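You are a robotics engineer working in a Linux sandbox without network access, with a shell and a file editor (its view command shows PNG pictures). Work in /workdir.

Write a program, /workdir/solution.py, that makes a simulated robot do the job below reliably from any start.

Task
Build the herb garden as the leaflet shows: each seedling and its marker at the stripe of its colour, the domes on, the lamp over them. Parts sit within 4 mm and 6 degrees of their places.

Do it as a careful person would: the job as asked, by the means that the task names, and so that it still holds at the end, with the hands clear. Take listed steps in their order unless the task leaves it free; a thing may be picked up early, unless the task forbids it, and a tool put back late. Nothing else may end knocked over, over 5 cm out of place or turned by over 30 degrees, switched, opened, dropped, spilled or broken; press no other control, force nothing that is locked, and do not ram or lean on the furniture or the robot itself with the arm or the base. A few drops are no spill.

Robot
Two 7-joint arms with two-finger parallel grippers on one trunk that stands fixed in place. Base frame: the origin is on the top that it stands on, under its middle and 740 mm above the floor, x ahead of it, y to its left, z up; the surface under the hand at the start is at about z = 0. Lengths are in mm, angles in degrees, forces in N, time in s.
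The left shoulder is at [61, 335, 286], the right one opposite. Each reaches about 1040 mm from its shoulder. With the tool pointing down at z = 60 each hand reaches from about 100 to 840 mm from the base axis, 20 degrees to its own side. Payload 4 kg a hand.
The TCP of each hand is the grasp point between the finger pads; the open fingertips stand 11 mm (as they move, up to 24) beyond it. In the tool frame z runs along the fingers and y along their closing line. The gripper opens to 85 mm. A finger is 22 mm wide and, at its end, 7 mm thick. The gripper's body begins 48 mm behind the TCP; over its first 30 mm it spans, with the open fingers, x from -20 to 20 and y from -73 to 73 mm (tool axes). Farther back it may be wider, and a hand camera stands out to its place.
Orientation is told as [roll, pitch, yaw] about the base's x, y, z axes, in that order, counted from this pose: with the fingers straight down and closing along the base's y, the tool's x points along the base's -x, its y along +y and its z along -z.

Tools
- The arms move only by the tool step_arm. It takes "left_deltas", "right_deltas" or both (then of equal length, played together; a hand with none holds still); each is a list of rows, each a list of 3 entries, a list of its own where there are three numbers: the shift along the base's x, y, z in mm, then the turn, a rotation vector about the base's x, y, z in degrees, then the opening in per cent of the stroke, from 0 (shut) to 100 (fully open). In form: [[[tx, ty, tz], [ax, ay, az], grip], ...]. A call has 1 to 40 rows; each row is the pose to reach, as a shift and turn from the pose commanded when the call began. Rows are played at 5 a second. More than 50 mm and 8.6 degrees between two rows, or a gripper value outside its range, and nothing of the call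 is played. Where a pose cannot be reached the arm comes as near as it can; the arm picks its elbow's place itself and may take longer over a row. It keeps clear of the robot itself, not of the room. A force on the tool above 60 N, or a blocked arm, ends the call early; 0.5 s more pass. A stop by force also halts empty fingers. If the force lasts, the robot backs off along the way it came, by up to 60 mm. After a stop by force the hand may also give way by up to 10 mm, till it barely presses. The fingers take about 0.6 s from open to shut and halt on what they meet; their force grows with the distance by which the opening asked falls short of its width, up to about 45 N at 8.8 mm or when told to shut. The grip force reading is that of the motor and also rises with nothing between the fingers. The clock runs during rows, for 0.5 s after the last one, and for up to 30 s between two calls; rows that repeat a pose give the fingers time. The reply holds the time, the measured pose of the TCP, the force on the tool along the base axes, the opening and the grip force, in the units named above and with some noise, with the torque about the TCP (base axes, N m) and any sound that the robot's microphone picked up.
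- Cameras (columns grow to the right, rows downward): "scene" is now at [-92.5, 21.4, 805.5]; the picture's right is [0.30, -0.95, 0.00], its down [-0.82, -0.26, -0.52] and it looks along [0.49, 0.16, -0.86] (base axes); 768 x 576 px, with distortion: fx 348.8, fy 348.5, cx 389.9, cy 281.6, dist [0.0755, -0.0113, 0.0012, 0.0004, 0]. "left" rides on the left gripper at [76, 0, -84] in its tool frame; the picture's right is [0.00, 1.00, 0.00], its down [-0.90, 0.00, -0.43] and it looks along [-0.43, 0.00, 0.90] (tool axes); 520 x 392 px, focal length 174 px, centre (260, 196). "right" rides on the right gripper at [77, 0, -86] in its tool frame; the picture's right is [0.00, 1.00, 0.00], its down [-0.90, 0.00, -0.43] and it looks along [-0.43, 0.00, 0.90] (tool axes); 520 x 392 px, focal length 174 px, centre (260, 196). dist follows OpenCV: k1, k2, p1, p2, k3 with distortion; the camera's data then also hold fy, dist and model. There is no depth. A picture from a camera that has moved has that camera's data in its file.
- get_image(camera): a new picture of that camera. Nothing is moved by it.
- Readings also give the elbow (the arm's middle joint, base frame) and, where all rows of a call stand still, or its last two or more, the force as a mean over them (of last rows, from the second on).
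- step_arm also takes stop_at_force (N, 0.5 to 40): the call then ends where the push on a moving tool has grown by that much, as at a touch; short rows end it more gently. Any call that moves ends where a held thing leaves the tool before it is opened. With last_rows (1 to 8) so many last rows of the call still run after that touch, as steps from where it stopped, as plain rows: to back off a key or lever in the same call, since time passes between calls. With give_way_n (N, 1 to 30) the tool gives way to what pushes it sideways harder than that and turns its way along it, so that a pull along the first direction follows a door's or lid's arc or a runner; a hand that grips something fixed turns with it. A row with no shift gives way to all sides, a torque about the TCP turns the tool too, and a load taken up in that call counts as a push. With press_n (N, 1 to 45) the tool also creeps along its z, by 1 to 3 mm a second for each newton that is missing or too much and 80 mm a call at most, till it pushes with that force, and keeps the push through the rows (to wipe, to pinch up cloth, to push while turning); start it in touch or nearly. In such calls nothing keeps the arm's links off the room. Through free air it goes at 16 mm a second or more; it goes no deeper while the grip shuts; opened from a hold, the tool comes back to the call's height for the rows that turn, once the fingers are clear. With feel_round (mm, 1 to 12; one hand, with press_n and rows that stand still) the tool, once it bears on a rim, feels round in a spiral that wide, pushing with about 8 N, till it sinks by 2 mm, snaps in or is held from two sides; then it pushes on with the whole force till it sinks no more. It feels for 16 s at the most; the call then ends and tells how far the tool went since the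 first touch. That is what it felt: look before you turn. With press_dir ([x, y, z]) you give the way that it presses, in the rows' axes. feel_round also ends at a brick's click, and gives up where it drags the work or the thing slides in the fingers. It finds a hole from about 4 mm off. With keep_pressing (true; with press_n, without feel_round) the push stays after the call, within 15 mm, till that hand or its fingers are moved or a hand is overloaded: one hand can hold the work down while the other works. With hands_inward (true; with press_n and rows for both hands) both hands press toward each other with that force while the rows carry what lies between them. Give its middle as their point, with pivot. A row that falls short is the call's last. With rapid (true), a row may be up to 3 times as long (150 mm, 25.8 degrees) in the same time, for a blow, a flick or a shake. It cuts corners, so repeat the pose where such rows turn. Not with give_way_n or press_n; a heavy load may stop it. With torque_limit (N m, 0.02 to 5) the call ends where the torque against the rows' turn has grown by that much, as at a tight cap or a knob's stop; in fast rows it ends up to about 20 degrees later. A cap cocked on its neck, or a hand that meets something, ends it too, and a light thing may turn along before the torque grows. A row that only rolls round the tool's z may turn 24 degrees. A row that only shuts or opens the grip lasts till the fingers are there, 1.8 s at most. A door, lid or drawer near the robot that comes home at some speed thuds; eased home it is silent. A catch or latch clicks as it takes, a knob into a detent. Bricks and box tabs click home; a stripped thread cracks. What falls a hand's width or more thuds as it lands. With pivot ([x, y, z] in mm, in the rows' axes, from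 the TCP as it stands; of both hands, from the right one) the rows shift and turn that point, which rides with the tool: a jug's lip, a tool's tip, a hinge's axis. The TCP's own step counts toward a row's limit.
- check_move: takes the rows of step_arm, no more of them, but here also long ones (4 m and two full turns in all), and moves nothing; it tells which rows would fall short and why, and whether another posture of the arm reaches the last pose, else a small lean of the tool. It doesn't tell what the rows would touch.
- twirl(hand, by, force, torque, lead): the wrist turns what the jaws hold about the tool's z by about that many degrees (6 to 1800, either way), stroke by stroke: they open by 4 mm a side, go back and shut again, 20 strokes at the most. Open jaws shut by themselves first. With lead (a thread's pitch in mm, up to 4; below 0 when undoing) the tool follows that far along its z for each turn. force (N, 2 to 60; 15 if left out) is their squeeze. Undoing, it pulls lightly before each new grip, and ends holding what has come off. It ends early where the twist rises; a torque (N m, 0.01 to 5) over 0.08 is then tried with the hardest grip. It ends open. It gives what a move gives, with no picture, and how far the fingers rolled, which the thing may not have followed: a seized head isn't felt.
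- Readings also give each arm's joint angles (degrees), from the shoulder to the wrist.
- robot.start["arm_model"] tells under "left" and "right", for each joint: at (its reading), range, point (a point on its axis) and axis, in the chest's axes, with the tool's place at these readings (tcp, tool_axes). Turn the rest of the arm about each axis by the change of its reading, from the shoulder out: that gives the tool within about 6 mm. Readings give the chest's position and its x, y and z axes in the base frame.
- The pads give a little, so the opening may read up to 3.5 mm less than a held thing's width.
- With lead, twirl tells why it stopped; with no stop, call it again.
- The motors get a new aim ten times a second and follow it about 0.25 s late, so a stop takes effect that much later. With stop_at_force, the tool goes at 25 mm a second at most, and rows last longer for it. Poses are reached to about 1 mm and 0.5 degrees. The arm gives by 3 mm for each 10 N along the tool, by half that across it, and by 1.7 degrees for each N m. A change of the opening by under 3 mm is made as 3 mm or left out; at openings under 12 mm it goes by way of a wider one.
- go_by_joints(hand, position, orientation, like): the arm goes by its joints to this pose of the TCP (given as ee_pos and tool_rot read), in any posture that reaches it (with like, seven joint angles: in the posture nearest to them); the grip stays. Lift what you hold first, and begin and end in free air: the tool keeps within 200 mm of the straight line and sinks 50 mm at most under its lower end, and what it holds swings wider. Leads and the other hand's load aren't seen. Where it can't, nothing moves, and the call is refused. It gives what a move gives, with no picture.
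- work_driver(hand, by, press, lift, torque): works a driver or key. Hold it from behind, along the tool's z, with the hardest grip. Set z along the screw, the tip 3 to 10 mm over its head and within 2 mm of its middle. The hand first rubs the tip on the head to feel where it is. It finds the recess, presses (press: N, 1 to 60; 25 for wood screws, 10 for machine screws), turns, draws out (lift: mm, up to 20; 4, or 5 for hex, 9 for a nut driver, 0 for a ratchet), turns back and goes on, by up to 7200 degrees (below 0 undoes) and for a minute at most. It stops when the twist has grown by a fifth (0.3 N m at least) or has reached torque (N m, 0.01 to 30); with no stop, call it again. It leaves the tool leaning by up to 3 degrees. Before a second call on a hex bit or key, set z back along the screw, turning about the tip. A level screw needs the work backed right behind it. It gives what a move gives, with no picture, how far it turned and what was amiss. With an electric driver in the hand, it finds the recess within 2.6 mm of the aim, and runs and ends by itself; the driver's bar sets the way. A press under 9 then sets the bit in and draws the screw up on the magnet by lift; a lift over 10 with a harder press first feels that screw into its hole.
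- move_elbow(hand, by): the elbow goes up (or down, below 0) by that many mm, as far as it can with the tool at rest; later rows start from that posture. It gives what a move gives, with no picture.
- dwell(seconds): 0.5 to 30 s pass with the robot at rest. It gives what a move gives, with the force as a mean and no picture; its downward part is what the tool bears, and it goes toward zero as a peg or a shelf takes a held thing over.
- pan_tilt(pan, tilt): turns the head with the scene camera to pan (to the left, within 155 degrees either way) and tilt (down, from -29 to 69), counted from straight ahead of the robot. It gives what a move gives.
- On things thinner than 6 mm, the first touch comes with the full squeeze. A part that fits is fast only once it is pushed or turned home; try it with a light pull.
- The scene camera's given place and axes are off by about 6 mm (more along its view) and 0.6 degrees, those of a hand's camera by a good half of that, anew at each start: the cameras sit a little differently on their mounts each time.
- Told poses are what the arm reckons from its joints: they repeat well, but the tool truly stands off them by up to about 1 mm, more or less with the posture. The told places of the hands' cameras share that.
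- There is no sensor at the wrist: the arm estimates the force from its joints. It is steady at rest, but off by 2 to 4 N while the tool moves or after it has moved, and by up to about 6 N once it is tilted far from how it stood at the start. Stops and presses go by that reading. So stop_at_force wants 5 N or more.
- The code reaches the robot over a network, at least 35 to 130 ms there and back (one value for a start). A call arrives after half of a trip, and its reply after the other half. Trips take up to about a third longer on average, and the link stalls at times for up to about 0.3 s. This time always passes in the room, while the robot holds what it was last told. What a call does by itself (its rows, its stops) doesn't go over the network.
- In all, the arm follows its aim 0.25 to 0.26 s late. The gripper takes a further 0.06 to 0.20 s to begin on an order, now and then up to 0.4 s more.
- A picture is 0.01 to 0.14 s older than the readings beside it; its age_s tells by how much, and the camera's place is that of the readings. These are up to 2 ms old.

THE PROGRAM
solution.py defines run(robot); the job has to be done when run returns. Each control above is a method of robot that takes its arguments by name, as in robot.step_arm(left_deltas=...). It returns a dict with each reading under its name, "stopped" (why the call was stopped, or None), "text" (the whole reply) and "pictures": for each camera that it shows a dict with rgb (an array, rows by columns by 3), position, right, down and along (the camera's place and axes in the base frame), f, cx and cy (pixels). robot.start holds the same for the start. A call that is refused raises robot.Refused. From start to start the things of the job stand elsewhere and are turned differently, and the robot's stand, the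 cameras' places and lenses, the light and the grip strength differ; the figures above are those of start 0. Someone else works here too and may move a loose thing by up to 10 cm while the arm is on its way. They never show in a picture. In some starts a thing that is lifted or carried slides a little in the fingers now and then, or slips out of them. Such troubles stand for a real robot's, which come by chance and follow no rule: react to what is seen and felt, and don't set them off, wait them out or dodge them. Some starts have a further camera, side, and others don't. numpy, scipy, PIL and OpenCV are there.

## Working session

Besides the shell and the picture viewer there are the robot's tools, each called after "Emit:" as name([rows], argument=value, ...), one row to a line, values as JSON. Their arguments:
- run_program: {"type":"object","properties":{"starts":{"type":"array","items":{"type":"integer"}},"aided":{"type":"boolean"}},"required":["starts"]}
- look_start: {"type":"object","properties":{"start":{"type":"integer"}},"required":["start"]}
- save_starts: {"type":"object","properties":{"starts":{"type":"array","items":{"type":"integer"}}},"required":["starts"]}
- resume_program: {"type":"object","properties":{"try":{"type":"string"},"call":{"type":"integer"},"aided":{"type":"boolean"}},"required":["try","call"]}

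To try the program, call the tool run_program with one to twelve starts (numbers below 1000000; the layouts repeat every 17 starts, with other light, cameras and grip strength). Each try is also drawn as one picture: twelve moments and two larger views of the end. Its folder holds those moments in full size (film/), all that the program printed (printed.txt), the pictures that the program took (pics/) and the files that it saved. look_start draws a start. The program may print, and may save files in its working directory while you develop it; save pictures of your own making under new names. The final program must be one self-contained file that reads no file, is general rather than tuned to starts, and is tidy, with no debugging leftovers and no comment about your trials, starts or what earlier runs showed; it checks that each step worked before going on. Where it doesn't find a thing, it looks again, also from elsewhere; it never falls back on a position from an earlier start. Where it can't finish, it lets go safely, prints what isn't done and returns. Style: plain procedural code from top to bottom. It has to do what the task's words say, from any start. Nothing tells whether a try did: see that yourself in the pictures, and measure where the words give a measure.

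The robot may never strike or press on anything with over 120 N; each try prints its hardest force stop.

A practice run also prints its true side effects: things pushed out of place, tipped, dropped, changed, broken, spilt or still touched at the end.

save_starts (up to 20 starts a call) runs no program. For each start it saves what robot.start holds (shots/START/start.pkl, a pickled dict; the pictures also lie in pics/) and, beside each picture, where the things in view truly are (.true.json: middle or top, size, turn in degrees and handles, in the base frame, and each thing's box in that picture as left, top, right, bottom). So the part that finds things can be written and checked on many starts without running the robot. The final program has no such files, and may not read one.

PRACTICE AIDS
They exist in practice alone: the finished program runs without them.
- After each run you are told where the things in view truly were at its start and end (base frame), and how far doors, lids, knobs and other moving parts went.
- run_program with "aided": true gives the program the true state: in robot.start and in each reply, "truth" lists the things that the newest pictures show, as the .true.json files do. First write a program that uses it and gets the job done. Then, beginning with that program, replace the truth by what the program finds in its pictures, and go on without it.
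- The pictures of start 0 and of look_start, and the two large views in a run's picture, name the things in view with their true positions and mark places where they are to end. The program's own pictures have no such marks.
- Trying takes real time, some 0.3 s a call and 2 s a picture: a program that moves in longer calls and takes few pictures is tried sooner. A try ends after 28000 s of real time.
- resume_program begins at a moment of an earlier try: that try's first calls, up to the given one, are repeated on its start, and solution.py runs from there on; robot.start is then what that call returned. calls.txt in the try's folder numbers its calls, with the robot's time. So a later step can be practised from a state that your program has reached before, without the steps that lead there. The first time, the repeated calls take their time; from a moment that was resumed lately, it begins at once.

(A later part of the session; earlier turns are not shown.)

```bash
cd /workdir; ls -la . src tmp runs; cat src/a_frames.py src/b_models.py
```

```text
.:
total 92
drwxr-xr-x  8 agent agent  4096 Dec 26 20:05 .
drwxr-xr-x 22 root  root   4096 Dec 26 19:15 ..
-rw-r--r--  1 agent agent   876 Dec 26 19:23 geo.py
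-rw-r--r--  1 agent agent  2252 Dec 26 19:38 kin.py
-rw-r--r--  1 agent agent  1634 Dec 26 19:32 m1.py
-rw-r--r--  1 agent agent  2000 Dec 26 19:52 m2.py
-rw-r--r--  1 agent agent  3678 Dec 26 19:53 m3.py
-rw-r--r--  1 agent agent  2360 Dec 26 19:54 m4.py
-rw-r--r--  1 agent agent  4190 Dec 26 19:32 meas.py
-rw-r--r--  1 agent agent   773 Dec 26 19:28 mont.py
drwxr-xr-x  2 agent agent  4096 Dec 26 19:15 pics
-rw-r--r--  1 agent agent  1471 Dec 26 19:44 rect.py
drwxr-xr-x 11 agent agent  4096 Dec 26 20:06 runs
drwxr-xr-x 19 agent agent  4096 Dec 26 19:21 shots
-rw-r--r--  1 agent agent 15007 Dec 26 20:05 solution.py
drwxr-xr-x  2 agent agent  4096 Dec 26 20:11 src
drwxr-xr-x  3 agent agent  4096 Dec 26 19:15 start0
drwxr-xr-x  2 agent agent  4096 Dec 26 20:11 tmp
-rw-r--r--  1 agent agent  1735 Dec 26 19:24 xlib.py

runs:
total 44
drwxr-xr-x 11 agent agent 4096 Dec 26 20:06 .
drwxr-xr-x  8 agent agent 4096 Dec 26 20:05 ..
drwxr-xr-x  3 agent agent 4096 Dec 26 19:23 002_start1
drwxr-xr-x  4 agent agent 4096 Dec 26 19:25 003_start1
drwxr-xr-x  4 agent agent 4096 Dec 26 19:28 004_start1
drwxr-xr-x  4 agent agent 4096 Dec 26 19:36 005_start1
drwxr-xr-x  4 agent agent 4096 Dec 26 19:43 006_start1
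drwxr-xr-x  4 agent agent 4096 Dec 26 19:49 007_start1
drwxr-xr-x  4 agent agent 4096 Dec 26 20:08 008_start0
drwxr-xr-x  4 agent agent 4096 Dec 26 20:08 008_start3
drwxr-xr-x  4 agent agent 4096 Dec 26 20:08 008_start5

src:
total 48
drwxr-xr-x 2 agent agent  4096 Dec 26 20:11 .
drwxr-xr-x 8 agent agent  4096 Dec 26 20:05 ..
-rw-r--r-- 1 agent agent  2242 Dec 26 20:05 a_frames.py
-rw-r--r-- 1 agent agent 10391 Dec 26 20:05 b_models.py
-rw-r--r-- 1 agent agent 23269 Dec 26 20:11 c_vision.py

tmp:
total 23340
drwxr-xr-x 2 agent agent    4096 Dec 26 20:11 .
drwxr-xr-x 8 agent agent    4096 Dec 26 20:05 ..
-rw-r--r-- 1 agent agent 3652426 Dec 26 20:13 a.png
-rw-r--r-- 1 agent agent 5759792 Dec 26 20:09 b.png
-rw-r--r-- 1 agent agent    3996 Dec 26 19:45 base.py
-rw-r--r-- 1 agent agent 2122544 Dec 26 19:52 c.png
-rw-r--r-- 1 agent agent    2374 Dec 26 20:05 collect.py
-rw-r--r-- 1 agent agent    3012 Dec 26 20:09 colours.py
-rw-r--r-- 1 agent agent 2067377 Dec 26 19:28 d.png
-rw-r--r-- 1 agent agent    3987 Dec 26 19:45 k.py
-rw-r--r-- 1 agent agent 3663878 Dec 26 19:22 m0.png
-rw-r--r-- 1 agent agent 3559685 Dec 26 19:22 m1.png
-rw-r--r-- 1 agent agent 3014324 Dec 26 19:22 m2.png
-rw-r--r-- 1 agent agent    1028 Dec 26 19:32 q1.json
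-rw-r--r-- 1 agent agent    3057 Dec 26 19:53 q2.json
-rw-r--r-- 1 agent agent    3715 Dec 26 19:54 q3.json
-rw-r--r-- 1 agent agent     842 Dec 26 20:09 truth.py
-rw-r--r-- 1 agent agent    2269 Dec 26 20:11 tsurvey.py
"""Build the herb garden in the order of its leaflet.

The hands' cameras survey the table and calibrate themselves on what they see.
Each part is then looked at, picked up, measured in the fingers, set into its
place under a force guard and checked in a further picture.
Lengths are in mm, angles in degrees, forces in N; poses are 4 x 4 matrices.
"""
import itertools

import cv2
import numpy as np
from scipy import ndimage
from scipy.spatial import ConvexHull
from scipy.spatial.transform import Rotation

HANDS = ("left", "right")
state = {}      # the robot, its last reply, the grips, the camera mounts, the map of the table
parts = {}      # name -> {"model", "pose", "on": the part or hand that carries it}


# ---------------------------------------------------------------- poses

def pose(x=0., y=0., z=0., yaw=0., pitch=0., roll=0.):
    T = np.eye(4)
    T[:3, :3] = Rotation.from_euler("xyz", [roll, pitch, yaw], degrees=True).as_matrix()
    T[:3, 3] = x, y, z
    return T


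def twist(step):
    """The pose of a shift and a rotation vector."""
    T = np.eye(4)
    T[:3, :3] = Rotation.from_rotvec(step[3:], degrees=True).as_matrix()
    T[:3, 3] = step[:3]
    return T


def difference(A, B):
    """The shift and the rotation vector that lead from pose A to pose B, in base axes."""
    turn = Rotation.from_matrix(B[:3, :3] @ A[:3, :3].T).as_rotvec(degrees=True)
    return np.r_[B[:3, 3] - A[:3, 3], turn]


def displaced(T, step):
    """A pose after a shift and a turn about its own origin, both in base axes."""
    moved = twist(np.r_[step, 0., 0., 0.][:6])
    moved[:3, :3] = moved[:3, :3] @ T[:3, :3]
    moved[:3, 3] += T[:3, 3]
    return moved


def raised(T, height):
    return displaced(T, [0., 0., height])


def inverse(T):
    return np.linalg.inv(T)


def apply(T, points):
    return np.asarray(points, float) @ T[:3, :3].T + T[:3, 3]


def norm(vectors):
    return np.linalg.norm(vectors, axis=-1)


def unit(vectors):
    return vectors / np.maximum(norm(vectors), 1e-9)[..., None]


def bearing(vector):
    return np.degrees(np.arctan2(vector[1], vector[0]))


def wrap(angle):
    return (angle + 180.) % 360. - 180.


def tilt(T):
    return np.degrees(np.arccos(np.clip(T[2, 2], -1., 1.)))


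# ---------------------------------------------------------------- shapes
# A model is a list of convex pieces. A row of a piece's "edges" holds a point, the edge's
# direction, the normals of the two faces that meet there and the radius of its rounding.

def edge_rows(points, along, normal_a, normal_b, rounding=0.):
    columns = [np.broadcast_to(v, np.shape(points)) for v in (points, along, normal_a, normal_b)]
    return np.hstack(columns + [np.full((len(points), 1), rounding)])


def stations(a, b):
    """Points spread between a and b, clear of both ends."""
    count = int(np.ceil(norm(b - a) ** 0.7 * 0.7))
    return a + np.outer((np.arange(count) + 0.75) / (count + 0.5), b - a)


def spokes(count):
    angles = np.arange(count) * 2 * np.pi / count
    return np.c_[np.cos(angles), np.sin(angles), np.zeros(count)]


def convex(corners, colour, edges, **more):
    planes = np.unique(ConvexHull(corners).equations.round(4), axis=0)
    middle = (corners.min(0) + corners.max(0)) / 2
    return dict(corners=corners, planes=planes, middle=middle, radius=norm(corners - middle).max(),
                colour=colour, edges=np.vstack(edges), **more)


def box(x, y, z, colour=None, rounding=0.):
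    low, high = np.sort(np.array([x, y, z], float)).T
    middle, half, axes = (low + high) / 2, (high - low) / 2 - rounding, np.eye(3)
    edges = []
    for axis, sign_a, sign_b in itertools.product(range(3), (-1, 1), (-1, 1)):
        a, b = sign_a * axes[axis - 1], sign_b * axes[axis - 2]
        centre, arm = middle + (a + b) * half, axes[axis] * half
        edges.append(edge_rows(stations(centre - arm, centre + arm), axes[axis], a, b, rounding))
    return convex(np.array(list(itertools.product(x, y, z)), float), colour, edges)


def lathe(profile, colour=None, at=(0., 0.), rounding=0.):
    """A round piece from its (radius, height) profile, bottom first."""
    profile, foot, up = np.array(profile, float), np.r_[at, 0.], np.array([0., 0., 1.])
    slopes = unit(np.diff(profile, axis=0))
    normals = np.vstack([[0., -1.], slopes[:, ::-1] * [1, -1], [0., 1.]])
    out, edges = spokes(int(profile[:, 0].max() * 1.2) + 12), []
    for (radius, z), below, above in zip(profile, normals, normals[1:]):
        edges.append(edge_rows(foot + radius * out + z * up, np.cross(up, out),
                               below[0] * out + below[1] * up, above[0] * out + above[1] * up, rounding))
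    corners = np.vstack([foot + radius * spokes(14) + z * up for radius, z in profile])
    return convex(corners, colour, edges, profile=profile, foot=foot)


def mark(corners, colour=None):
    """An outline on a level face that looks up: a hole, a slot or a stripe."""
    corners, up = np.array(corners, float), [0., 0., 1.]
    sides = zip(corners, np.roll(corners, -1, axis=0))
    if len(corners) > 4:
        edges = [edge_rows(corners, unit(np.roll(corners, -1, axis=0) - np.roll(corners, 1, axis=0)), up, up)]
    else:
        edges = [edge_rows(stations(a, b), unit(b - a), up, up) for a, b in sides]
    return dict(corners=corners, middle=corners.mean(0), colour=colour, edges=np.vstack(edges))


def round_mark(x, y, z, radius, colour=None):
    return mark(np.array([x, y, z]) + radius * spokes(int(radius * 1.2) + 12), colour)


def square_mark(x, y, z, length, width):
    return mark([(x + i * length / 2, y + j * width / 2, z) for i, j in ((-1, -1), (1, -1), (1, 1), (-1, 1))])


def solids(model):
    return [piece for piece in model if "planes" in piece]


# ---------------------------------------------------------------- the kit
# Each part's origin lies in the middle of its underside; the tank's socket is on its +y side.

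HERBS = {"basil": "red", "thyme": "purple", "chives": "yellow"}
STATIONS = (-80., 0., 80.)              # x of the deck's holes, stripes and slots
HOLE_Y, STRIPE_Y, SLOT_Y = 12., -27.6, -42.
RING, SOCKET_Y, LAMP_ARM = (118., 36.), 74.3, 62.
RACK_SLOTS, RACK_POST = (-52., 0., 52.), -102.


def seedling_model(colour):
    return [lathe([(19, 33), (19, 58)], colour), lathe([(14.6, 0), (19, 33)]),
            round_mark(0, 0, 58, 16.1, "other"), dict(lathe([(7, 58), (15, 72), (13, 81)]), edges=None)]


def marker_model(colour):
    return [box((-17, 17), (-2, 2), (24.5, 50), colour), box((-17, 17), (-5, 5), (22, 24.5), colour),
            box((-6.5, 6.5), (-1.5, 1.5), (0, 22), colour)]


def post_model(x=0., z=0.):
    return [box((x - 7, x + 7), (-7, 7), (z, z + 190), "wood", 1.)]


def rack_model():
    return [box((-127, 83), (-25, 25), (0, 30), "wood")]


MODELS = {
    "tank": [box((-140, 140), (side * 58.3, side * 62.3), (0, 62), "green", 1.8) for side in (-1, 1)]
    + [box((side * 136, side * 140), (-62.3, 62.3), (0, 62), "green", 1.8) for side in (-1, 1)]
    + [dict(box((-138, 138), (-60, 60), (0, 4), "green"), edges=None),
       box((-12.4, 12.4), (SOCKET_Y - 12.4, SOCKET_Y + 12.4), (0, 56.5), "green"),
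       square_mark(0, SOCKET_Y, 56.5, 15, 15),
       lathe([(16, 4), (16, 25)], "green", RING), round_mark(*RING, 25, 13.6)],
    "deck": [box((-135, 135), (-57.5, 57.5), (0, 6), "white"), round_mark(*RING, 6, 5.6)]
    + [box((x - 3, x + 3), (-51, -21), (6, 22), "white", 1.) for x in (-40, 40)]
    + [round_mark(x, HOLE_Y, 6, 24, "other") for x in STATIONS]
    + [square_mark(x, STRIPE_Y, 6, 34, 10) for x in STATIONS]
    + [square_mark(x, SLOT_Y, 6, 15.2, 4.3) for x in STATIONS],
    "float": [lathe([(12.5, 0), (12.5, 16)], "white"), lathe([(3.5, 16), (3.5, 74)], "orange")],
    "pot": [lathe([(18.7, 0), (23.5, 38)], "clay"), lathe([(28, 38), (28, 41)], "clay"),
            lathe([(23.5, 41), (23.5, 52)], "clay"), round_mark(0, 0, 52, 20)],
    "dome": [lathe([(28.3, 0), (28.3, 44), (26, 51), (22.6, 55), (17, 59)], "clear", rounding=0.01)],
    "lamp": [box((-110, 110), (-16, 16), (0, 25), "green", 3.5),
             box((-12.4, 12.4), (14, LAMP_ARM - 12.4), (13, 25), "green"),
             box((-12.4, 12.4), (LAMP_ARM - 12.4, LAMP_ARM + 12.4), (0, 25), "green")],
    "post": post_model(),
    "rack": rack_model(),
    "full rack": rack_model() + post_model(RACK_POST, 6.)
    + [box((x - 17, x + 17), (-2, 2), (32.5, 58)) for x in RACK_SLOTS],
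    "robot": [lathe([(54, 0), (54, 58)]), box((-55, 48), (-32, 32), (58, 115)), lathe([(18, 115), (18, 900)]),
              lathe([(48, 0), (48, 330)], at=(60, 330)), lathe([(48, 0), (48, 330)], at=(60, -330))],
}
MODELS.update({herb + " seedling": seedling_model(colour) for herb, colour in HERBS.items()})
MODELS.update({herb + " marker": marker_model(colour) for herb, colour in HERBS.items()})


# ---------------------------------------------------------------- the robot's build

SHOULDER = {"left": np.array([60., 330., 286.]), "right": np.array([60., -330., 286.])}
SIDE = {"left": 1, "right": -1}
JOINT_SIGNS = {"left": np.array([-1, 1, 1, 1, 1, 1, 1]), "right": np.array([1, 1, -1, 1, -1, 1, -1])}
UPPER_ARM, FOREARM, HAND_LENGTH = 421., 314.5, 309.5
TOLD_DOWN = np.diag([-1., 1., -1., 1.])     # the tool's axes where its orientation reads zero
CAMERA_AHEAD = np.diag([1., -1., -1., 1.])  # fingers down, the camera on the +x side
STROKE = 85.


def fingertip(width):
    """How far the fingertips stand beyond the TCP at this opening."""
    return np.sqrt(57.15 ** 2 - (width / 2 - 5.5) ** 2) - 32.8


def finger_spans(width):
    """The x, y and z spans in the tool frame of both pads and of the links behind them."""
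    tip, gap = fingertip(width), width / 2
    pad = [((-11, 11), (gap, gap + 7.5), (tip - 38, tip)), ((-11, 11), (gap + 7, gap + 14), (tip - 45, tip - 7))]
    links = [((-20, 20), (gap + 2, gap + 26), (-48, tip - 42)), ((-20, 20), (0, 58 + width * 0.18), (-95, -48))]
    return [[(x, (side * y[0], side * y[1]), z) for x, y, z in spans for side in (-1, 1)] for spans in (pad, links)]


HAND_BODY = [((-40, 40), (-38, 38), (-140, -75)), ((-62, -30), (-20, 20), (-140, -87)),
             ((52, 105), (-28, 28), (-140, -82)), ((-46, 85), (-48, 48), (-190, -140))]


def skin(spans, spacing):
    """Points on the faces of boxes."""
    points = []
    for span in spans:
        axes = [np.linspace(a, b, int(np.ceil(abs(b - a) / spacing)) + 1) for a, b in span]
        grid = np.stack(np.meshgrid(*axes, indexing="ij"), -1)
        shell = np.ones(grid.shape[:3], bool)
        shell[1:-1, 1:-1, 1:-1] = False
        points.append(grid[shell])
    return np.vstack(points)


def posture(hand, T):
    """The joint angles with the elbow up, and the elbow's and the wrist's place."""
    wrist = T[:3, 3] - HAND_LENGTH * T[:3, 2]
    arm = wrist - SHOULDER[hand]
    span, azimuth = norm(arm), bearing(arm)
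    fold = np.clip((span ** 2 - UPPER_ARM ** 2 - FOREARM ** 2) / (2 * UPPER_ARM * FOREARM), -1., 1.)
    bend = np.arccos(fold)
    lift = np.arccos(arm[2] / span) - np.arctan2(FOREARM * np.sin(bend), UPPER_ARM + FOREARM * fold)
    elbow = SHOULDER[hand] + UPPER_ARM * np.r_[unit(arm[:2]) * np.sin(lift), np.cos(lift)]
    local = pose(yaw=azimuth, pitch=np.degrees(lift + bend))[:3, :3].T @ T[:3, :3]
    roll, nod = bearing(local[:, 2]), np.degrees(np.arccos(np.clip(local[2, 2], -1., 1.)))
    spin = bearing(-pose(yaw=roll, pitch=nod)[:3, :3].T @ local[:, 0])
    angles = np.array([azimuth, np.degrees(lift), 0., np.degrees(bend), roll, nod, spin])
    return angles * JOINT_SIGNS[hand], elbow, wrist


def strain(hand, T):
    """A cost for nearing the joints' limits and the wrist's straight pose; over 100 is out of reach."""
    q = posture(hand, T)[0]
    margins = np.array([150 - abs(q[0]), 142 - q[3], (q[3] - 18) * 0.5, 80 - abs(q[4]), q[5] - 8, 114 - q[5],
                        (165 - abs(q[6])) * 0.5])
    return float(np.sum(np.clip(1 - margins / 15, 0, None) ** 2 * 12 + (margins < 0) * 100))


def to_polar(hand, T):
    """The wrist's azimuth and radius round the shoulder, the TCP's height, the tool's heading and leans."""
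    arm = T[:3, 3] - HAND_LENGTH * T[:3, 2] - SHOULDER[hand]
    roll, pitch, yaw = Rotation.from_matrix((T @ CAMERA_AHEAD)[:3, :3]).as_euler("xyz", degrees=True)
    return np.array([bearing(arm), norm(arm[:2]), T[2, 3], wrap(yaw - bearing(arm)), pitch, roll])


def from_polar(hand, polar):
    azimuth, radius, z, heading, pitch, roll = polar
    T = pose(z=z, yaw=azimuth + heading, pitch=pitch, roll=roll) @ CAMERA_AHEAD
    T[:2, 3] = SHOULDER[hand][:2] + radius * pose(yaw=azimuth)[:2, 0] + HAND_LENGTH * T[:2, 2]
    return T
```

```bash
cd /workdir; cat src/c_vision.py
```

```text
# ---------------------------------------------------------------- pictures

ROWS = 300          # farther down, a hand's picture shows only the gripper
HAIR = np.array([0.5, 0.5])


def classify(image):
    """Masks of the materials, from each pixel's colour relative to the table's."""
    logs = np.log(cv2.GaussianBlur(image, (0, 0), 0.7) + 6)
    tints = np.stack([logs[..., 0] - logs[..., 1], logs[..., 2] - logs[..., 1], logs.mean(2)], -1)
    red, blue = tints[::2, ::2, 0], tints[::2, ::2, 1]
    brown = (red > 0.17) & (red < 0.44) & (abs(blue + 0.75 * red) < 0.12)
    table = np.median(tints[::2, ::2][brown], 0) if brown.sum() > 500 else np.array([0.3, -0.22, 4.5])
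    a, b, light = np.moveaxis(tints - table, -1, 0)
    c = b + 0.75 * a
    return {"table": (a > -0.17) & (a < 0.12) & (c > -0.11) & (c < 0.14) & (light < 0.65) & (light > -1.),
            "wood": (a > -0.18) & (a < 0.15) & (c < -0.11) & (b > -0.58) & (b < -0.06),
            "clay": (a > 0.12) & (b < -0.3 * a), "orange": (a > 0.06) & (b < -0.11),
            "red": (a > 0.2) & (b > -0.3 * a), "purple": (b > 0.32) & (a > -0.2),
            "yellow": (b < -0.5) & (a > -0.25) & (a < 0.1), "green": (a < -0.3) & (b > -0.13) & (b < 0.11),
            "white": (a > -0.42) & (a < -0.14) & (b > 0.08) & (light > 0.45),
            "clear": (a > -0.45) & (a < -0.19) & (b > 0.09) & (b < 0.32) & (light > -0.1)}


def told_camera(picture):
    T = np.eye(4)
    T[:3] = np.array([picture["right"], picture["down"], picture["along"], picture["position"]]).T
    return T


def make_view(hand, picture, width):
    image = picture["rgb"][:ROWS].astype(np.float32)
    told = told_camera(picture)
    view = dict(hand=hand, image=image, told=told, f=picture["f"], tool=told @ state["tool_in_camera"][hand],
                centre=np.array([picture["cx"], picture["cy"]]) - HAIR, masks=classify(image))
    fingers = np.zeros(image.shape[:2], np.uint8)
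    for span in sum(finger_spans(width), []):
        fill(fingers, project(view, apply(view["tool"], list(itertools.product(*span)))), 1)
    view["clear"] = cv2.dilate(fingers, disc(2 if state["calibrated"] else 8)) == 0
    return view


def camera(view):
    return view["told"] @ state["mount"][view["hand"]]


def project(view, points):
    C = camera(view)
    local = (points - C[:3, 3]) @ C[:3, :3]
    return local[:, :2] / np.maximum(local[:, 2:], 5.) * view["f"] + view["centre"]


def unproject(view, pixel, z):
    """Where a pixel's ray meets the level z."""
    C = camera(view)
    ray = C[:3, :3] @ np.r_[(pixel - view["centre"]) / view["f"], 1.]
    return C[:3, 3] + ray * (z - C[2, 3]) / min(ray[2], -0.05)


def lookup(mask, pixels):
    """A mask's values at these pixels; false outside the picture."""
    u, v = np.round(pixels).astype(int).T
    inside = (u >= 2) & (v >= 2) & (u < mask.shape[1] - 2) & (v < mask.shape[0] - 2)
    return inside & mask[v * inside, u * inside]


def disc(radius):
    return cv2.getStructuringElement(cv2.MORPH_ELLIPSE, (2 * radius + 1, 2 * radius + 1))


def fill(canvas, pixels, value):
    hull = cv2.convexHull(np.round(np.clip(pixels, -3000, 3000) * 8).astype(np.int32))
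    cv2.fillConvexPoly(canvas, hull, int(value), shift=3)


def paint(view, model, T, canvas, corner=(0, 0), scale=1.):
    """Draw each piece's number, counted from 1, the nearest last."""
    eye = apply(inverse(T), camera(view)[:3, 3])
    order = sorted(range(len(model)), key=lambda i: ("planes" not in model[i], -norm(model[i]["middle"] - eye)))
    for i in order:
        if "planes" in model[i] or (model[i]["colour"] and eye[2] > model[i]["middle"][2]):
            fill(canvas, (project(view, apply(T, model[i]["corners"])) + HAIR) / scale - HAIR - corner, i + 1)
    return canvas


def silhouettes(view, names):
    canvas = np.zeros(view["clear"].shape, np.uint8)
    for name in names:
        paint(view, parts[name]["model"], parts[name]["pose"], canvas)
    return canvas > 0


# ---------------------------------------------------------------- fitting a model to edges

def outline(model, eye):
    """Points and directions of the edges that face an eye given in the model's frame."""
    rows = np.vstack([piece["edges"] for piece in model if piece["edges"] is not None])
    points, along, a, b, rounding = rows[:, :3], rows[:, 3:6], rows[:, 6:9], rows[:, 9:12], rows[:, 12:]
    sight = unit(eye - points)
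    front_a, front_b = (sight * a).sum(1) > 0, (sight * b).sum(1) > 0
    shown = np.where(rounding[:, 0] > 0, front_a != front_b, front_a | front_b)
    out = unit(np.cross(along, sight))
    out *= np.sign((out * (a + b)).sum(1))[:, None]
    points, along = [(points + out * rounding)[shown]], [along[shown]]
    for piece in model:
        if "profile" not in piece or piece["edges"] is None:
            continue
        offset = eye - piece["foot"]
        for (r0, z0), (r1, z1) in zip(piece["profile"], piece["profile"][1:]):
            cosine = (r0 + (r1 - r0) * (offset[2] - z0) / (z1 - z0)) / max(norm(offset[:2]), 1e-6)
            for angle in np.arctan2(offset[1], offset[0]) + np.array([-1, 1]) * np.arccos(np.clip(cosine, -1, 1)):
                if abs(cosine) < 1:
                    ends = [piece["foot"] + [r * np.cos(angle), r * np.sin(angle), z] for r, z in ((r0, z0), (r1, z1))]
                    points.append(stations(*ends))
                    along.append(np.tile(unit(ends[1] - ends[0]), (len(points[-1]), 1)))
    return np.vstack(points), np.vstack(along)


def hidden(points, eye, model, shrink):
    """Which points lie behind a solid of the model; all in the model's frame."""
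    covered = np.zeros(len(points), bool)
    sights = unit(points - eye)
    for piece in solids(model):
        near = np.flatnonzero(norm(np.cross(sights, piece["middle"] - eye)) < piece["radius"] + 2)
        if len(near):
            normals, offsets = piece["planes"][:, :3], piece["planes"][:, 3] + shrink
            here, there = points[near] @ normals.T + offsets, normals @ eye + offsets
            crossing = here / np.where(abs(here - there) < 1e-9, 1e-9, here - there)
            enters = np.where(here > 0, np.where(there > 0, 2., crossing), 0.).max(1)
            leaves = np.where((there > 0) & (here <= 0), crossing, 1.).min(1)
            covered[near[enters < leaves]] = True
    return covered


def visible_edges(view, model, T, others):
    """The model's edge points that the view should show, and their directions, in the model's frame."""
    eye = camera(view)[:3, 3]
    own_eye = apply(inverse(T), eye)
    points, along = outline(model, own_eye)
    world = apply(T, points)
    keep = np.flatnonzero(lookup(view["clear"], project(view, world)) & ((world - eye) @ camera(view)[:3, 2] > 25))
    keep = keep[~hidden(points[keep], own_eye, model, 0.4)]
    for name in others:
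        back = inverse(parts[name]["pose"])
        shrink = -1.5 if parts[name]["on"] in HANDS else 0.3
        keep = keep[~hidden(apply(back, world[keep]), apply(back, eye), parts[name]["model"], shrink)]
    return points[keep], along[keep]


def probe(view, model, T, others, reach):
    """For each visible edge point: its pixel, its normal there and the contrast along that normal."""
    points, along = visible_edges(view, model, T, others)
    if len(points) < 8:
        return None
    world, C = apply(T, points), camera(view)
    pixels = project(view, world)
    tangents = project(view, apply(T, points + along * 0.1)) - pixels
    weights = np.minimum(norm(tangents) * 20, 1.)
    tangents = unit(tangents)
    normals = tangents[:, ::-1] * [1, -1]
    local = (world - C[:3, 3]) @ C[:3, :3]
    slopes = np.c_[normals, -(normals * local[:, :2]).sum(1) / local[:, 2]] * view["f"] / local[:, 2:] @ C[:3, :3].T
    steps = np.arange(-reach - 1, reach + 1.1, 0.5)
    colours = 0.
    for side in (-1, 0, 1):
        grid = ((pixels + side * tangents)[:, None] + normals[:, None] * steps[:, None]).astype(np.float32)
        colours += cv2.remap(view["image"], grid, None, cv2.INTER_CUBIC, borderMode=cv2.BORDER_REPLICATE) / 3
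    return dict(points=points, world=world, pixels=pixels, normals=normals, slopes=slopes, weights=weights,
                steps=steps[1:-1], contrast=norm(colours[:, 2:] - colours[:, :-2]))


def jacobian(edges, F):
    """How far each edge point moves along its normal, in pixels, for a twist in frame F."""
    turning = np.cross(edges["world"] - F[:3, 3], edges["slopes"]) * np.pi / 180
    return np.c_[edges["slopes"] @ F[:3, :3], turning @ F[:3, :3]]


def nearest_edges(edges, reach):
    """The offset of the best contrast peak near each point, and how much it counts."""
    contrast, steps = edges["contrast"], edges["steps"]
    left, mid, right = contrast[:, :-2], contrast[:, 1:-1], contrast[:, 2:]
    merit = np.sqrt(mid) * (mid >= left) * (mid > right) * np.exp(-(steps[1:-1] / reach) ** 2)
    rows, best = np.arange(len(merit)), merit.argmax(1)
    a, b, c = left[rows, best], mid[rows, best], right[rows, best]
    offsets = steps[best + 1] + 0.25 * np.clip((a - c) / np.minimum(a - 2 * b + c, -1e-6), -1, 1)
    return offsets, (merit.max(1) > 0) * b ** 4 / (b ** 4 + 9. ** 4)


def best_jump(edges, J, spread):
    """Of many twists within the spread, the one that lays the most points on edges."""
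    strength = ndimage.gaussian_filter1d(edges["contrast"] ** 2 / (edges["contrast"] ** 2 + 25. ** 2), 1., axis=1)
    some = np.arange(0, len(J), 1 + len(J) // 300)
    draws, best = np.random.default_rng(0).normal(size=(900, 6)), np.zeros(6)
    draws[0] = 0
    for scale in (1., 0.35):
        tried = best + draws * scale
        index = np.clip(np.round(((tried * spread) @ J[some].T - edges["steps"][0]) * 2), 0, strength.shape[1] - 1)
        merit = strength[some, index.astype(int)] @ edges["weights"][some] / edges["weights"][some].sum()
        best = tried[np.argmax(merit - 0.004 * (tried ** 2).sum(1))]
    return best * spread


def fit(view, model, start, spread, others=(), frame=None):
    """The pose that lays a model on the picture's edges.

    spread: how far the start pose may be off, as three shifts and three turns in the axes of frame.
    The result's support is the share of the visible edge points that found an edge.
    """
    F = pose(*start[:3, 3]) if frame is None else frame
    spread, T, step = np.array(spread, float), start, np.zeros(6)
    edges = probe(view, model, T, others, 12)
    if edges:
        step = best_jump(edges, jacobian(edges, F), spread)
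    for reach in (2.5, 1.5, 1.5, 1.):
        T = F @ twist(step) @ inverse(F) @ start
        edges = probe(view, model, T, others, 3)
        if edges is None:
            return dict(pose=start, support=0., count=0)
        J = jacobian(edges, F @ twist(np.r_[step[:3], 0., 0., 0.]))
        offsets, found = nearest_edges(edges, reach)
        change = np.zeros(6)
        for _ in range(4):
            misses = offsets - J @ change
            weights = edges["weights"] * found / (1 + (misses / (0.35 * reach)) ** 2) / 0.6 ** 2
            H = (J.T * weights) @ J + np.diag(spread ** -2.)
            change = np.linalg.solve(H, (J.T * weights) @ offsets - step / spread ** 2)
        step = step + change
    support = np.average(found * (abs(misses) < 0.7), weights=edges["weights"])
    return dict(pose=F @ twist(step) @ inverse(F) @ start, support=support, count=edges["weights"].sum(),
                points=edges["points"], normals=edges["normals"], slopes=edges["slopes"], weights=weights,
                pixels=edges["pixels"] + edges["normals"] * offsets[:, None])


def colour_share(view, model, T, others=()):
    """The share of the model's visible surface that has its own colour, and that surface in pixels."""
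    canvas = paint(view, model, T, np.zeros(view["clear"].shape, np.uint8))
    nearer = [name for name in others if parts[name]["on"] in HANDS or top(name) > T[2, 3] + 10]
    shown = view["clear"] & ~silhouettes(view, nearer)
    colour = model[0]["colour"]
    own = np.isin(canvas, [i + 1 for i, piece in enumerate(model) if piece["colour"] == colour]) & shown
    return (view["masks"][colour][own].mean() if own.any() else 0.), own.sum()


def top(name):
    return max(apply(parts[name]["pose"], piece["corners"])[:, 2].max() for piece in parts[name]["model"])


# ---------------------------------------------------------------- searching a picture

def corners_of(model):
    return np.vstack([piece["corners"] for piece in solids(model)])


def match(view, model, T, masks, leeway):
    """Slide the model's coloured silhouette over the picture; the best score and the pose there."""
    corners = apply(T, corners_of(model))
    pixels, middle = project(view, corners), apply(T, model[0]["middle"])
    size = np.ptp(pixels, axis=0).max()
    level = int(np.clip(np.log2(size / 36), 0, 2))
    scale = 2 ** level
    corner = np.floor(pixels.min(0) / scale).astype(int) - 4
    width, height = np.ceil(pixels.max(0) / scale).astype(int) + 5 - corner
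    if size > 600:
        return 0., T
    canvas = paint(view, model, T, np.zeros((height, width), np.uint8), corner, scale)
    colours = np.array([None] + [piece["colour"] for piece in model])[canvas]
    solid = (canvas > 0).astype(np.uint8)
    around = (cv2.dilate(solid, disc(3)) > cv2.dilate(solid, disc(1))) | (colours == "other")
    present = [colour for colour in masks if (colours == colour).sum() > 3]
    if model[0]["colour"] not in present:
        return 0., T
    pad = int(leeway * view["f"] / norm(middle - camera(view)[:3, 3]) / scale) + 2
    scores = 0.
    for colour in present:
        inside = colours == colour
        kernel = (inside / inside.sum() - around / around.sum()).astype(np.float32) / len(present)
        shift = np.array([[1., 0., pad - corner[0]], [0., 1., pad - corner[1]]])
        patch = cv2.warpAffine(masks[colour][level], shift, (width + 2 * pad, height + 2 * pad))
        scores = scores + cv2.matchTemplate(patch, kernel, cv2.TM_CCORR)
    _, score, _, place = cv2.minMaxLoc(scores)
    there = unproject(view, project(view, middle[None])[0] + (np.array(place) - pad) * scale, middle[2])
    return score, displaced(T, there - middle)


def search(view, model, stances, turns, ignore=None, most=5):
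    """Poses at which the picture may show the model, best first.

    stances: how the model may rest at the origin; turns: in how many directions each is tried.
    """
    usable = view["clear"] if ignore is None else view["clear"] & ~ignore
    masks = {}
    for colour in {piece["colour"] for piece in model} & set(view["masks"]):
        mask = (view["masks"][colour] & usable).astype(np.float32)
        masks[colour] = [cv2.resize(mask, None, fx=k, fy=k, interpolation=cv2.INTER_AREA) for k in (1, 0.5, 0.25)]
    hub, cell = model[0]["middle"] if len(model) < 5 else corners_of(model).mean(0), 40. + 30 * (turns > 1)
    level = apply(stances[0], hub)[2]
    spots = np.argwhere(cv2.erode(masks[model[0]["colour"]][0], np.ones((2, 2)))[::3, ::3] > 0)[:, ::-1] * 3.
    C = camera(view)
    rays = np.c_[(spots - view["centre"]) / view["f"], np.ones(len(spots))] @ C[:3, :3].T
    rays = rays[unit(rays)[:, 2] < -0.45]
    ground = C[:2, 3] + rays[:, :2] * (level - C[2, 3]) / rays[:, 2:]
    ground = ground[off_table(ground) < 0]
    cells, index, counts = np.unique(np.floor(ground / cell), axis=0, return_inverse=True, return_counts=True)
    found = []
    for i in np.flatnonzero(counts >= 2):
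        seed = ground[index.ravel() == i].mean(0)
        for stance, turn in itertools.product(stances, np.arange(turns) * 360. / turns):
            T = pose(yaw=turn) @ stance
            T[:2, 3] += seed - apply(T, hub)[:2]
            found.append(match(view, model, T, masks, cell * 0.7))
    best = []
    for score, T in sorted(found, key=lambda item: -item[0]):
        if score < 0.2 or len(best) == most:
            break
        if not any(alike(model, T, other, turns) for _, other in best):
            best.append((score, T))
    for spin in (180. / turns, 90. / turns, 45. / turns) if turns > 1 else (0.,):
        best = [max((match(view, model, turned_about(T, hub, spin * k), masks, 12.) for k in {0, -bool(spin), bool(spin)}),
                    key=lambda item: item[0]) for _, T in best]
    return sorted((item for item in best if item[0] > 0.3), key=lambda item: -item[0])


def turned_about(T, hub, angle):
    about = pose(*apply(T, hub))
    return about @ pose(yaw=angle) @ inverse(about) @ T


def alike(model, A, B, turns):
    middle = corners_of(model).mean(0)
    return norm(apply(A, middle) - apply(B, middle)) < 25 and (turns == 1 or norm(difference(A, B)[3:]) < 40)


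# ---------------------------------------------------------------- the map of free space

CELL = 15.
GRID_CORNER, GRID_SHAPE = np.array([-240., -1080., 0.]), (82, 145, 21)
GRID = GRID_CORNER + CELL * np.indices(GRID_SHAPE).reshape(3, -1).T


def carve(view):
    """Mark as free all space through which the view sees the table or a known part."""
    known = cv2.dilate(silhouettes(view, parts).astype(np.uint8), disc(2)) > 0
    free = ((view["masks"]["table"] | known) & view["clear"]).astype(np.uint8)
    free = cv2.morphologyEx(cv2.morphologyEx(free, cv2.MORPH_CLOSE, disc(1)), cv2.MORPH_OPEN, disc(3)) > 0
    C = camera(view)
    left = np.flatnonzero(state["filled"])
    left = left[((GRID[left] - C[:3, 3]) @ C[:3, 2] > 20) & (unit(GRID[left] - C[:3, 3])[:, 2] < -0.4)]
    state["filled"][left[lookup(free, project(view, GRID[left]))]] = False
    seen = ndimage.binary_opening(~state["filled"].reshape(GRID_SHAPE)[:, :, 0], iterations=2)
    labels, count = ndimage.label(seen)
    if count:
        table = labels == 1 + np.argmax(np.bincount(labels.ravel())[1:])
        state["table"] = ConvexHull(GRID_CORNER[:2] + CELL * np.argwhere(table)).equations
    state["clutter"] = None


def off_table(points):
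    """How far points lie outside the part of the table that has been seen; below zero inside it."""
    return (points[:, :2] @ state["table"][:, :2].T + state["table"][:, 2]).max(1)


def clutter_distance(points):
    """How far points are from things on the table that are no part of the kit."""
    if state["clutter"] is None:
        filled = (state["filled"] & (off_table(GRID) < 0)).reshape(GRID_SHAPE)
        filled[:, :, 0] = ndimage.binary_opening(filled[:, :, 0], np.ones((2, 2)))
        for z in range(1, GRID_SHAPE[2]):
            filled[:, :, z] &= ndimage.binary_dilation(filled[:, :, z - 1]) if z % 2 else filled[:, :, z - 1]
        state["clutter"] = (ndimage.distance_transform_edt(~filled) - 0.5) * CELL
    index = (points - GRID_CORNER) / CELL
    above = np.maximum(index[:, 2] - GRID_SHAPE[2] + 1, 0) * CELL
    return ndimage.map_coordinates(state["clutter"], index.T, order=1, mode="nearest") + above


# ---------------------------------------------------------------- taking stock

ROUND = ["pot", "dome", "float"] + [herb + " seedling" for herb in HERBS]
WANTED = {"tank": 1, "deck": 1, "full rack": 1, "lamp": 1, "pot": 3, "dome": 3, "float": 1}
WANTED.update({herb + " seedling": 1 for herb in HERBS})
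FROM_AFAR = (5., 5., 6., 0.3, 0.3, 2.)


def evidence(views, kind, T):
    """How strongly the views, taken together, speak for a part of this kind at this pose."""
    model, total, sightings = MODELS[kind], 0., []
    whole = len(outline(model, np.array([0., -200., 400.]))[0])
    for view in views:
        if len(visible_edges(view, model, T, parts)[0]) < 0.3 * whole:
            continue
        found = fit(view, model, T, FROM_AFAR, parts)
        share, area = colour_share(view, model, found["pose"], parts)
        if area > 20:
            total += (min(found["support"], share) - 0.35) * min(area / 300, 1.)
            if min(found["support"], share) > 0.4:
                sightings.append((view, found))
    return total, sightings


def take_stock(views):
    """Search the views for the parts not yet known; every sighting is kept for the calibration."""
    for kind, wanted in WANTED.items():
        model, turns = MODELS[kind], 1 if kind in ROUND else 20
        names = [kind] if wanted == 1 else [f"{kind} {i + 1}" for i in range(wanted)]
        names = [name for name in names if name not in parts]
        leads, weighed = [], []
        for view in views if names else []:
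            if kind not in view.setdefault("leads", {}):
                view["leads"][kind] = search(view, model, [np.eye(4)], turns, silhouettes(view, parts), 2 + wanted)
            leads += view["leads"][kind]
        for _, T in sorted(leads, key=lambda item: -item[0]):
            taken = [other for _, other, _ in weighed] + [p["pose"] for p in parts.values() if p["model"] is model]
            if len(weighed) < 3 + wanted and not any(alike(model, T, other, turns) for other in taken):
                total, sightings = evidence(views, kind, T)
                weighed.append((total, T, sightings))
        for name, (total, T, sightings) in zip(names, sorted(weighed, key=lambda item: -item[0])):
            if total > 0.2:
                parts[name] = dict(model=model, pose=T, on=None, sightings=sightings)


def adjust(views):
    """Solve for the cameras' mounts and the parts' places from all sightings at once."""
    names = [name for name in parts if parts[name].get("sightings")]
    slots = {key: 6 * i + np.arange(6) for i, key in enumerate(list(HANDS) + names + [id(view) for view in views])}
    spread = np.r_[[4., 4., 7., 0.35, 0.35, 0.35] * 2, [50., 50., 0.05, 0.01, 0.01, 20.] * len(names),
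                   [0.4, 0.4, 0.4, 0.06, 0.06, 0.06] * len(views)]
    total = np.zeros(len(spread))
    for _ in range(3):
        H, g = np.diag(spread ** -2.), np.zeros(len(spread))
        for hand in HANDS:
            g[slots[hand]] = -difference(np.eye(4), state["mount"][hand]) / spread[slots[hand]] ** 2
        for name in names:
            T = parts[name]["pose"]
            for view, found in parts[name]["sightings"]:
                edges = dict(found, world=apply(T, found["points"]))
                misses = ((found["pixels"] - project(view, edges["world"])) * found["normals"]).sum(1)
                by_camera = -jacobian(edges, camera(view))
                J = np.c_[jacobian(edges, T), by_camera, by_camera]
                index = np.r_[slots[name], slots[view["hand"]], slots[id(view)]]
                H[np.ix_(index, index)] += (J.T * found["weights"]) @ J
                g[index] += (J.T * found["weights"]) @ misses
        total = np.linalg.solve(H, g)
        for hand in HANDS:
            state["mount"][hand] = state["mount"][hand] @ twist(total[slots[hand]])
        for name in names:
            parts[name]["pose"] = parts[name]["pose"] @ twist(total[slots[name]])


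def calibrate(views):
    """Adjust, find every part's edges anew in every view, and adjust again."""
    adjust(views)
    for name, part in parts.items():
        if "sightings" in part:
            others = [other for other in parts if other != name]
            fits = [(view, fit(view, part["model"], part["pose"], (1., 1., 1., 0.1, 0.1, 0.3), others))
                    for view in views]
            part["sightings"] = [(view, found) for view, found in fits if found["support"] > 0.4 and found["count"] > 25]
    adjust(views)
```

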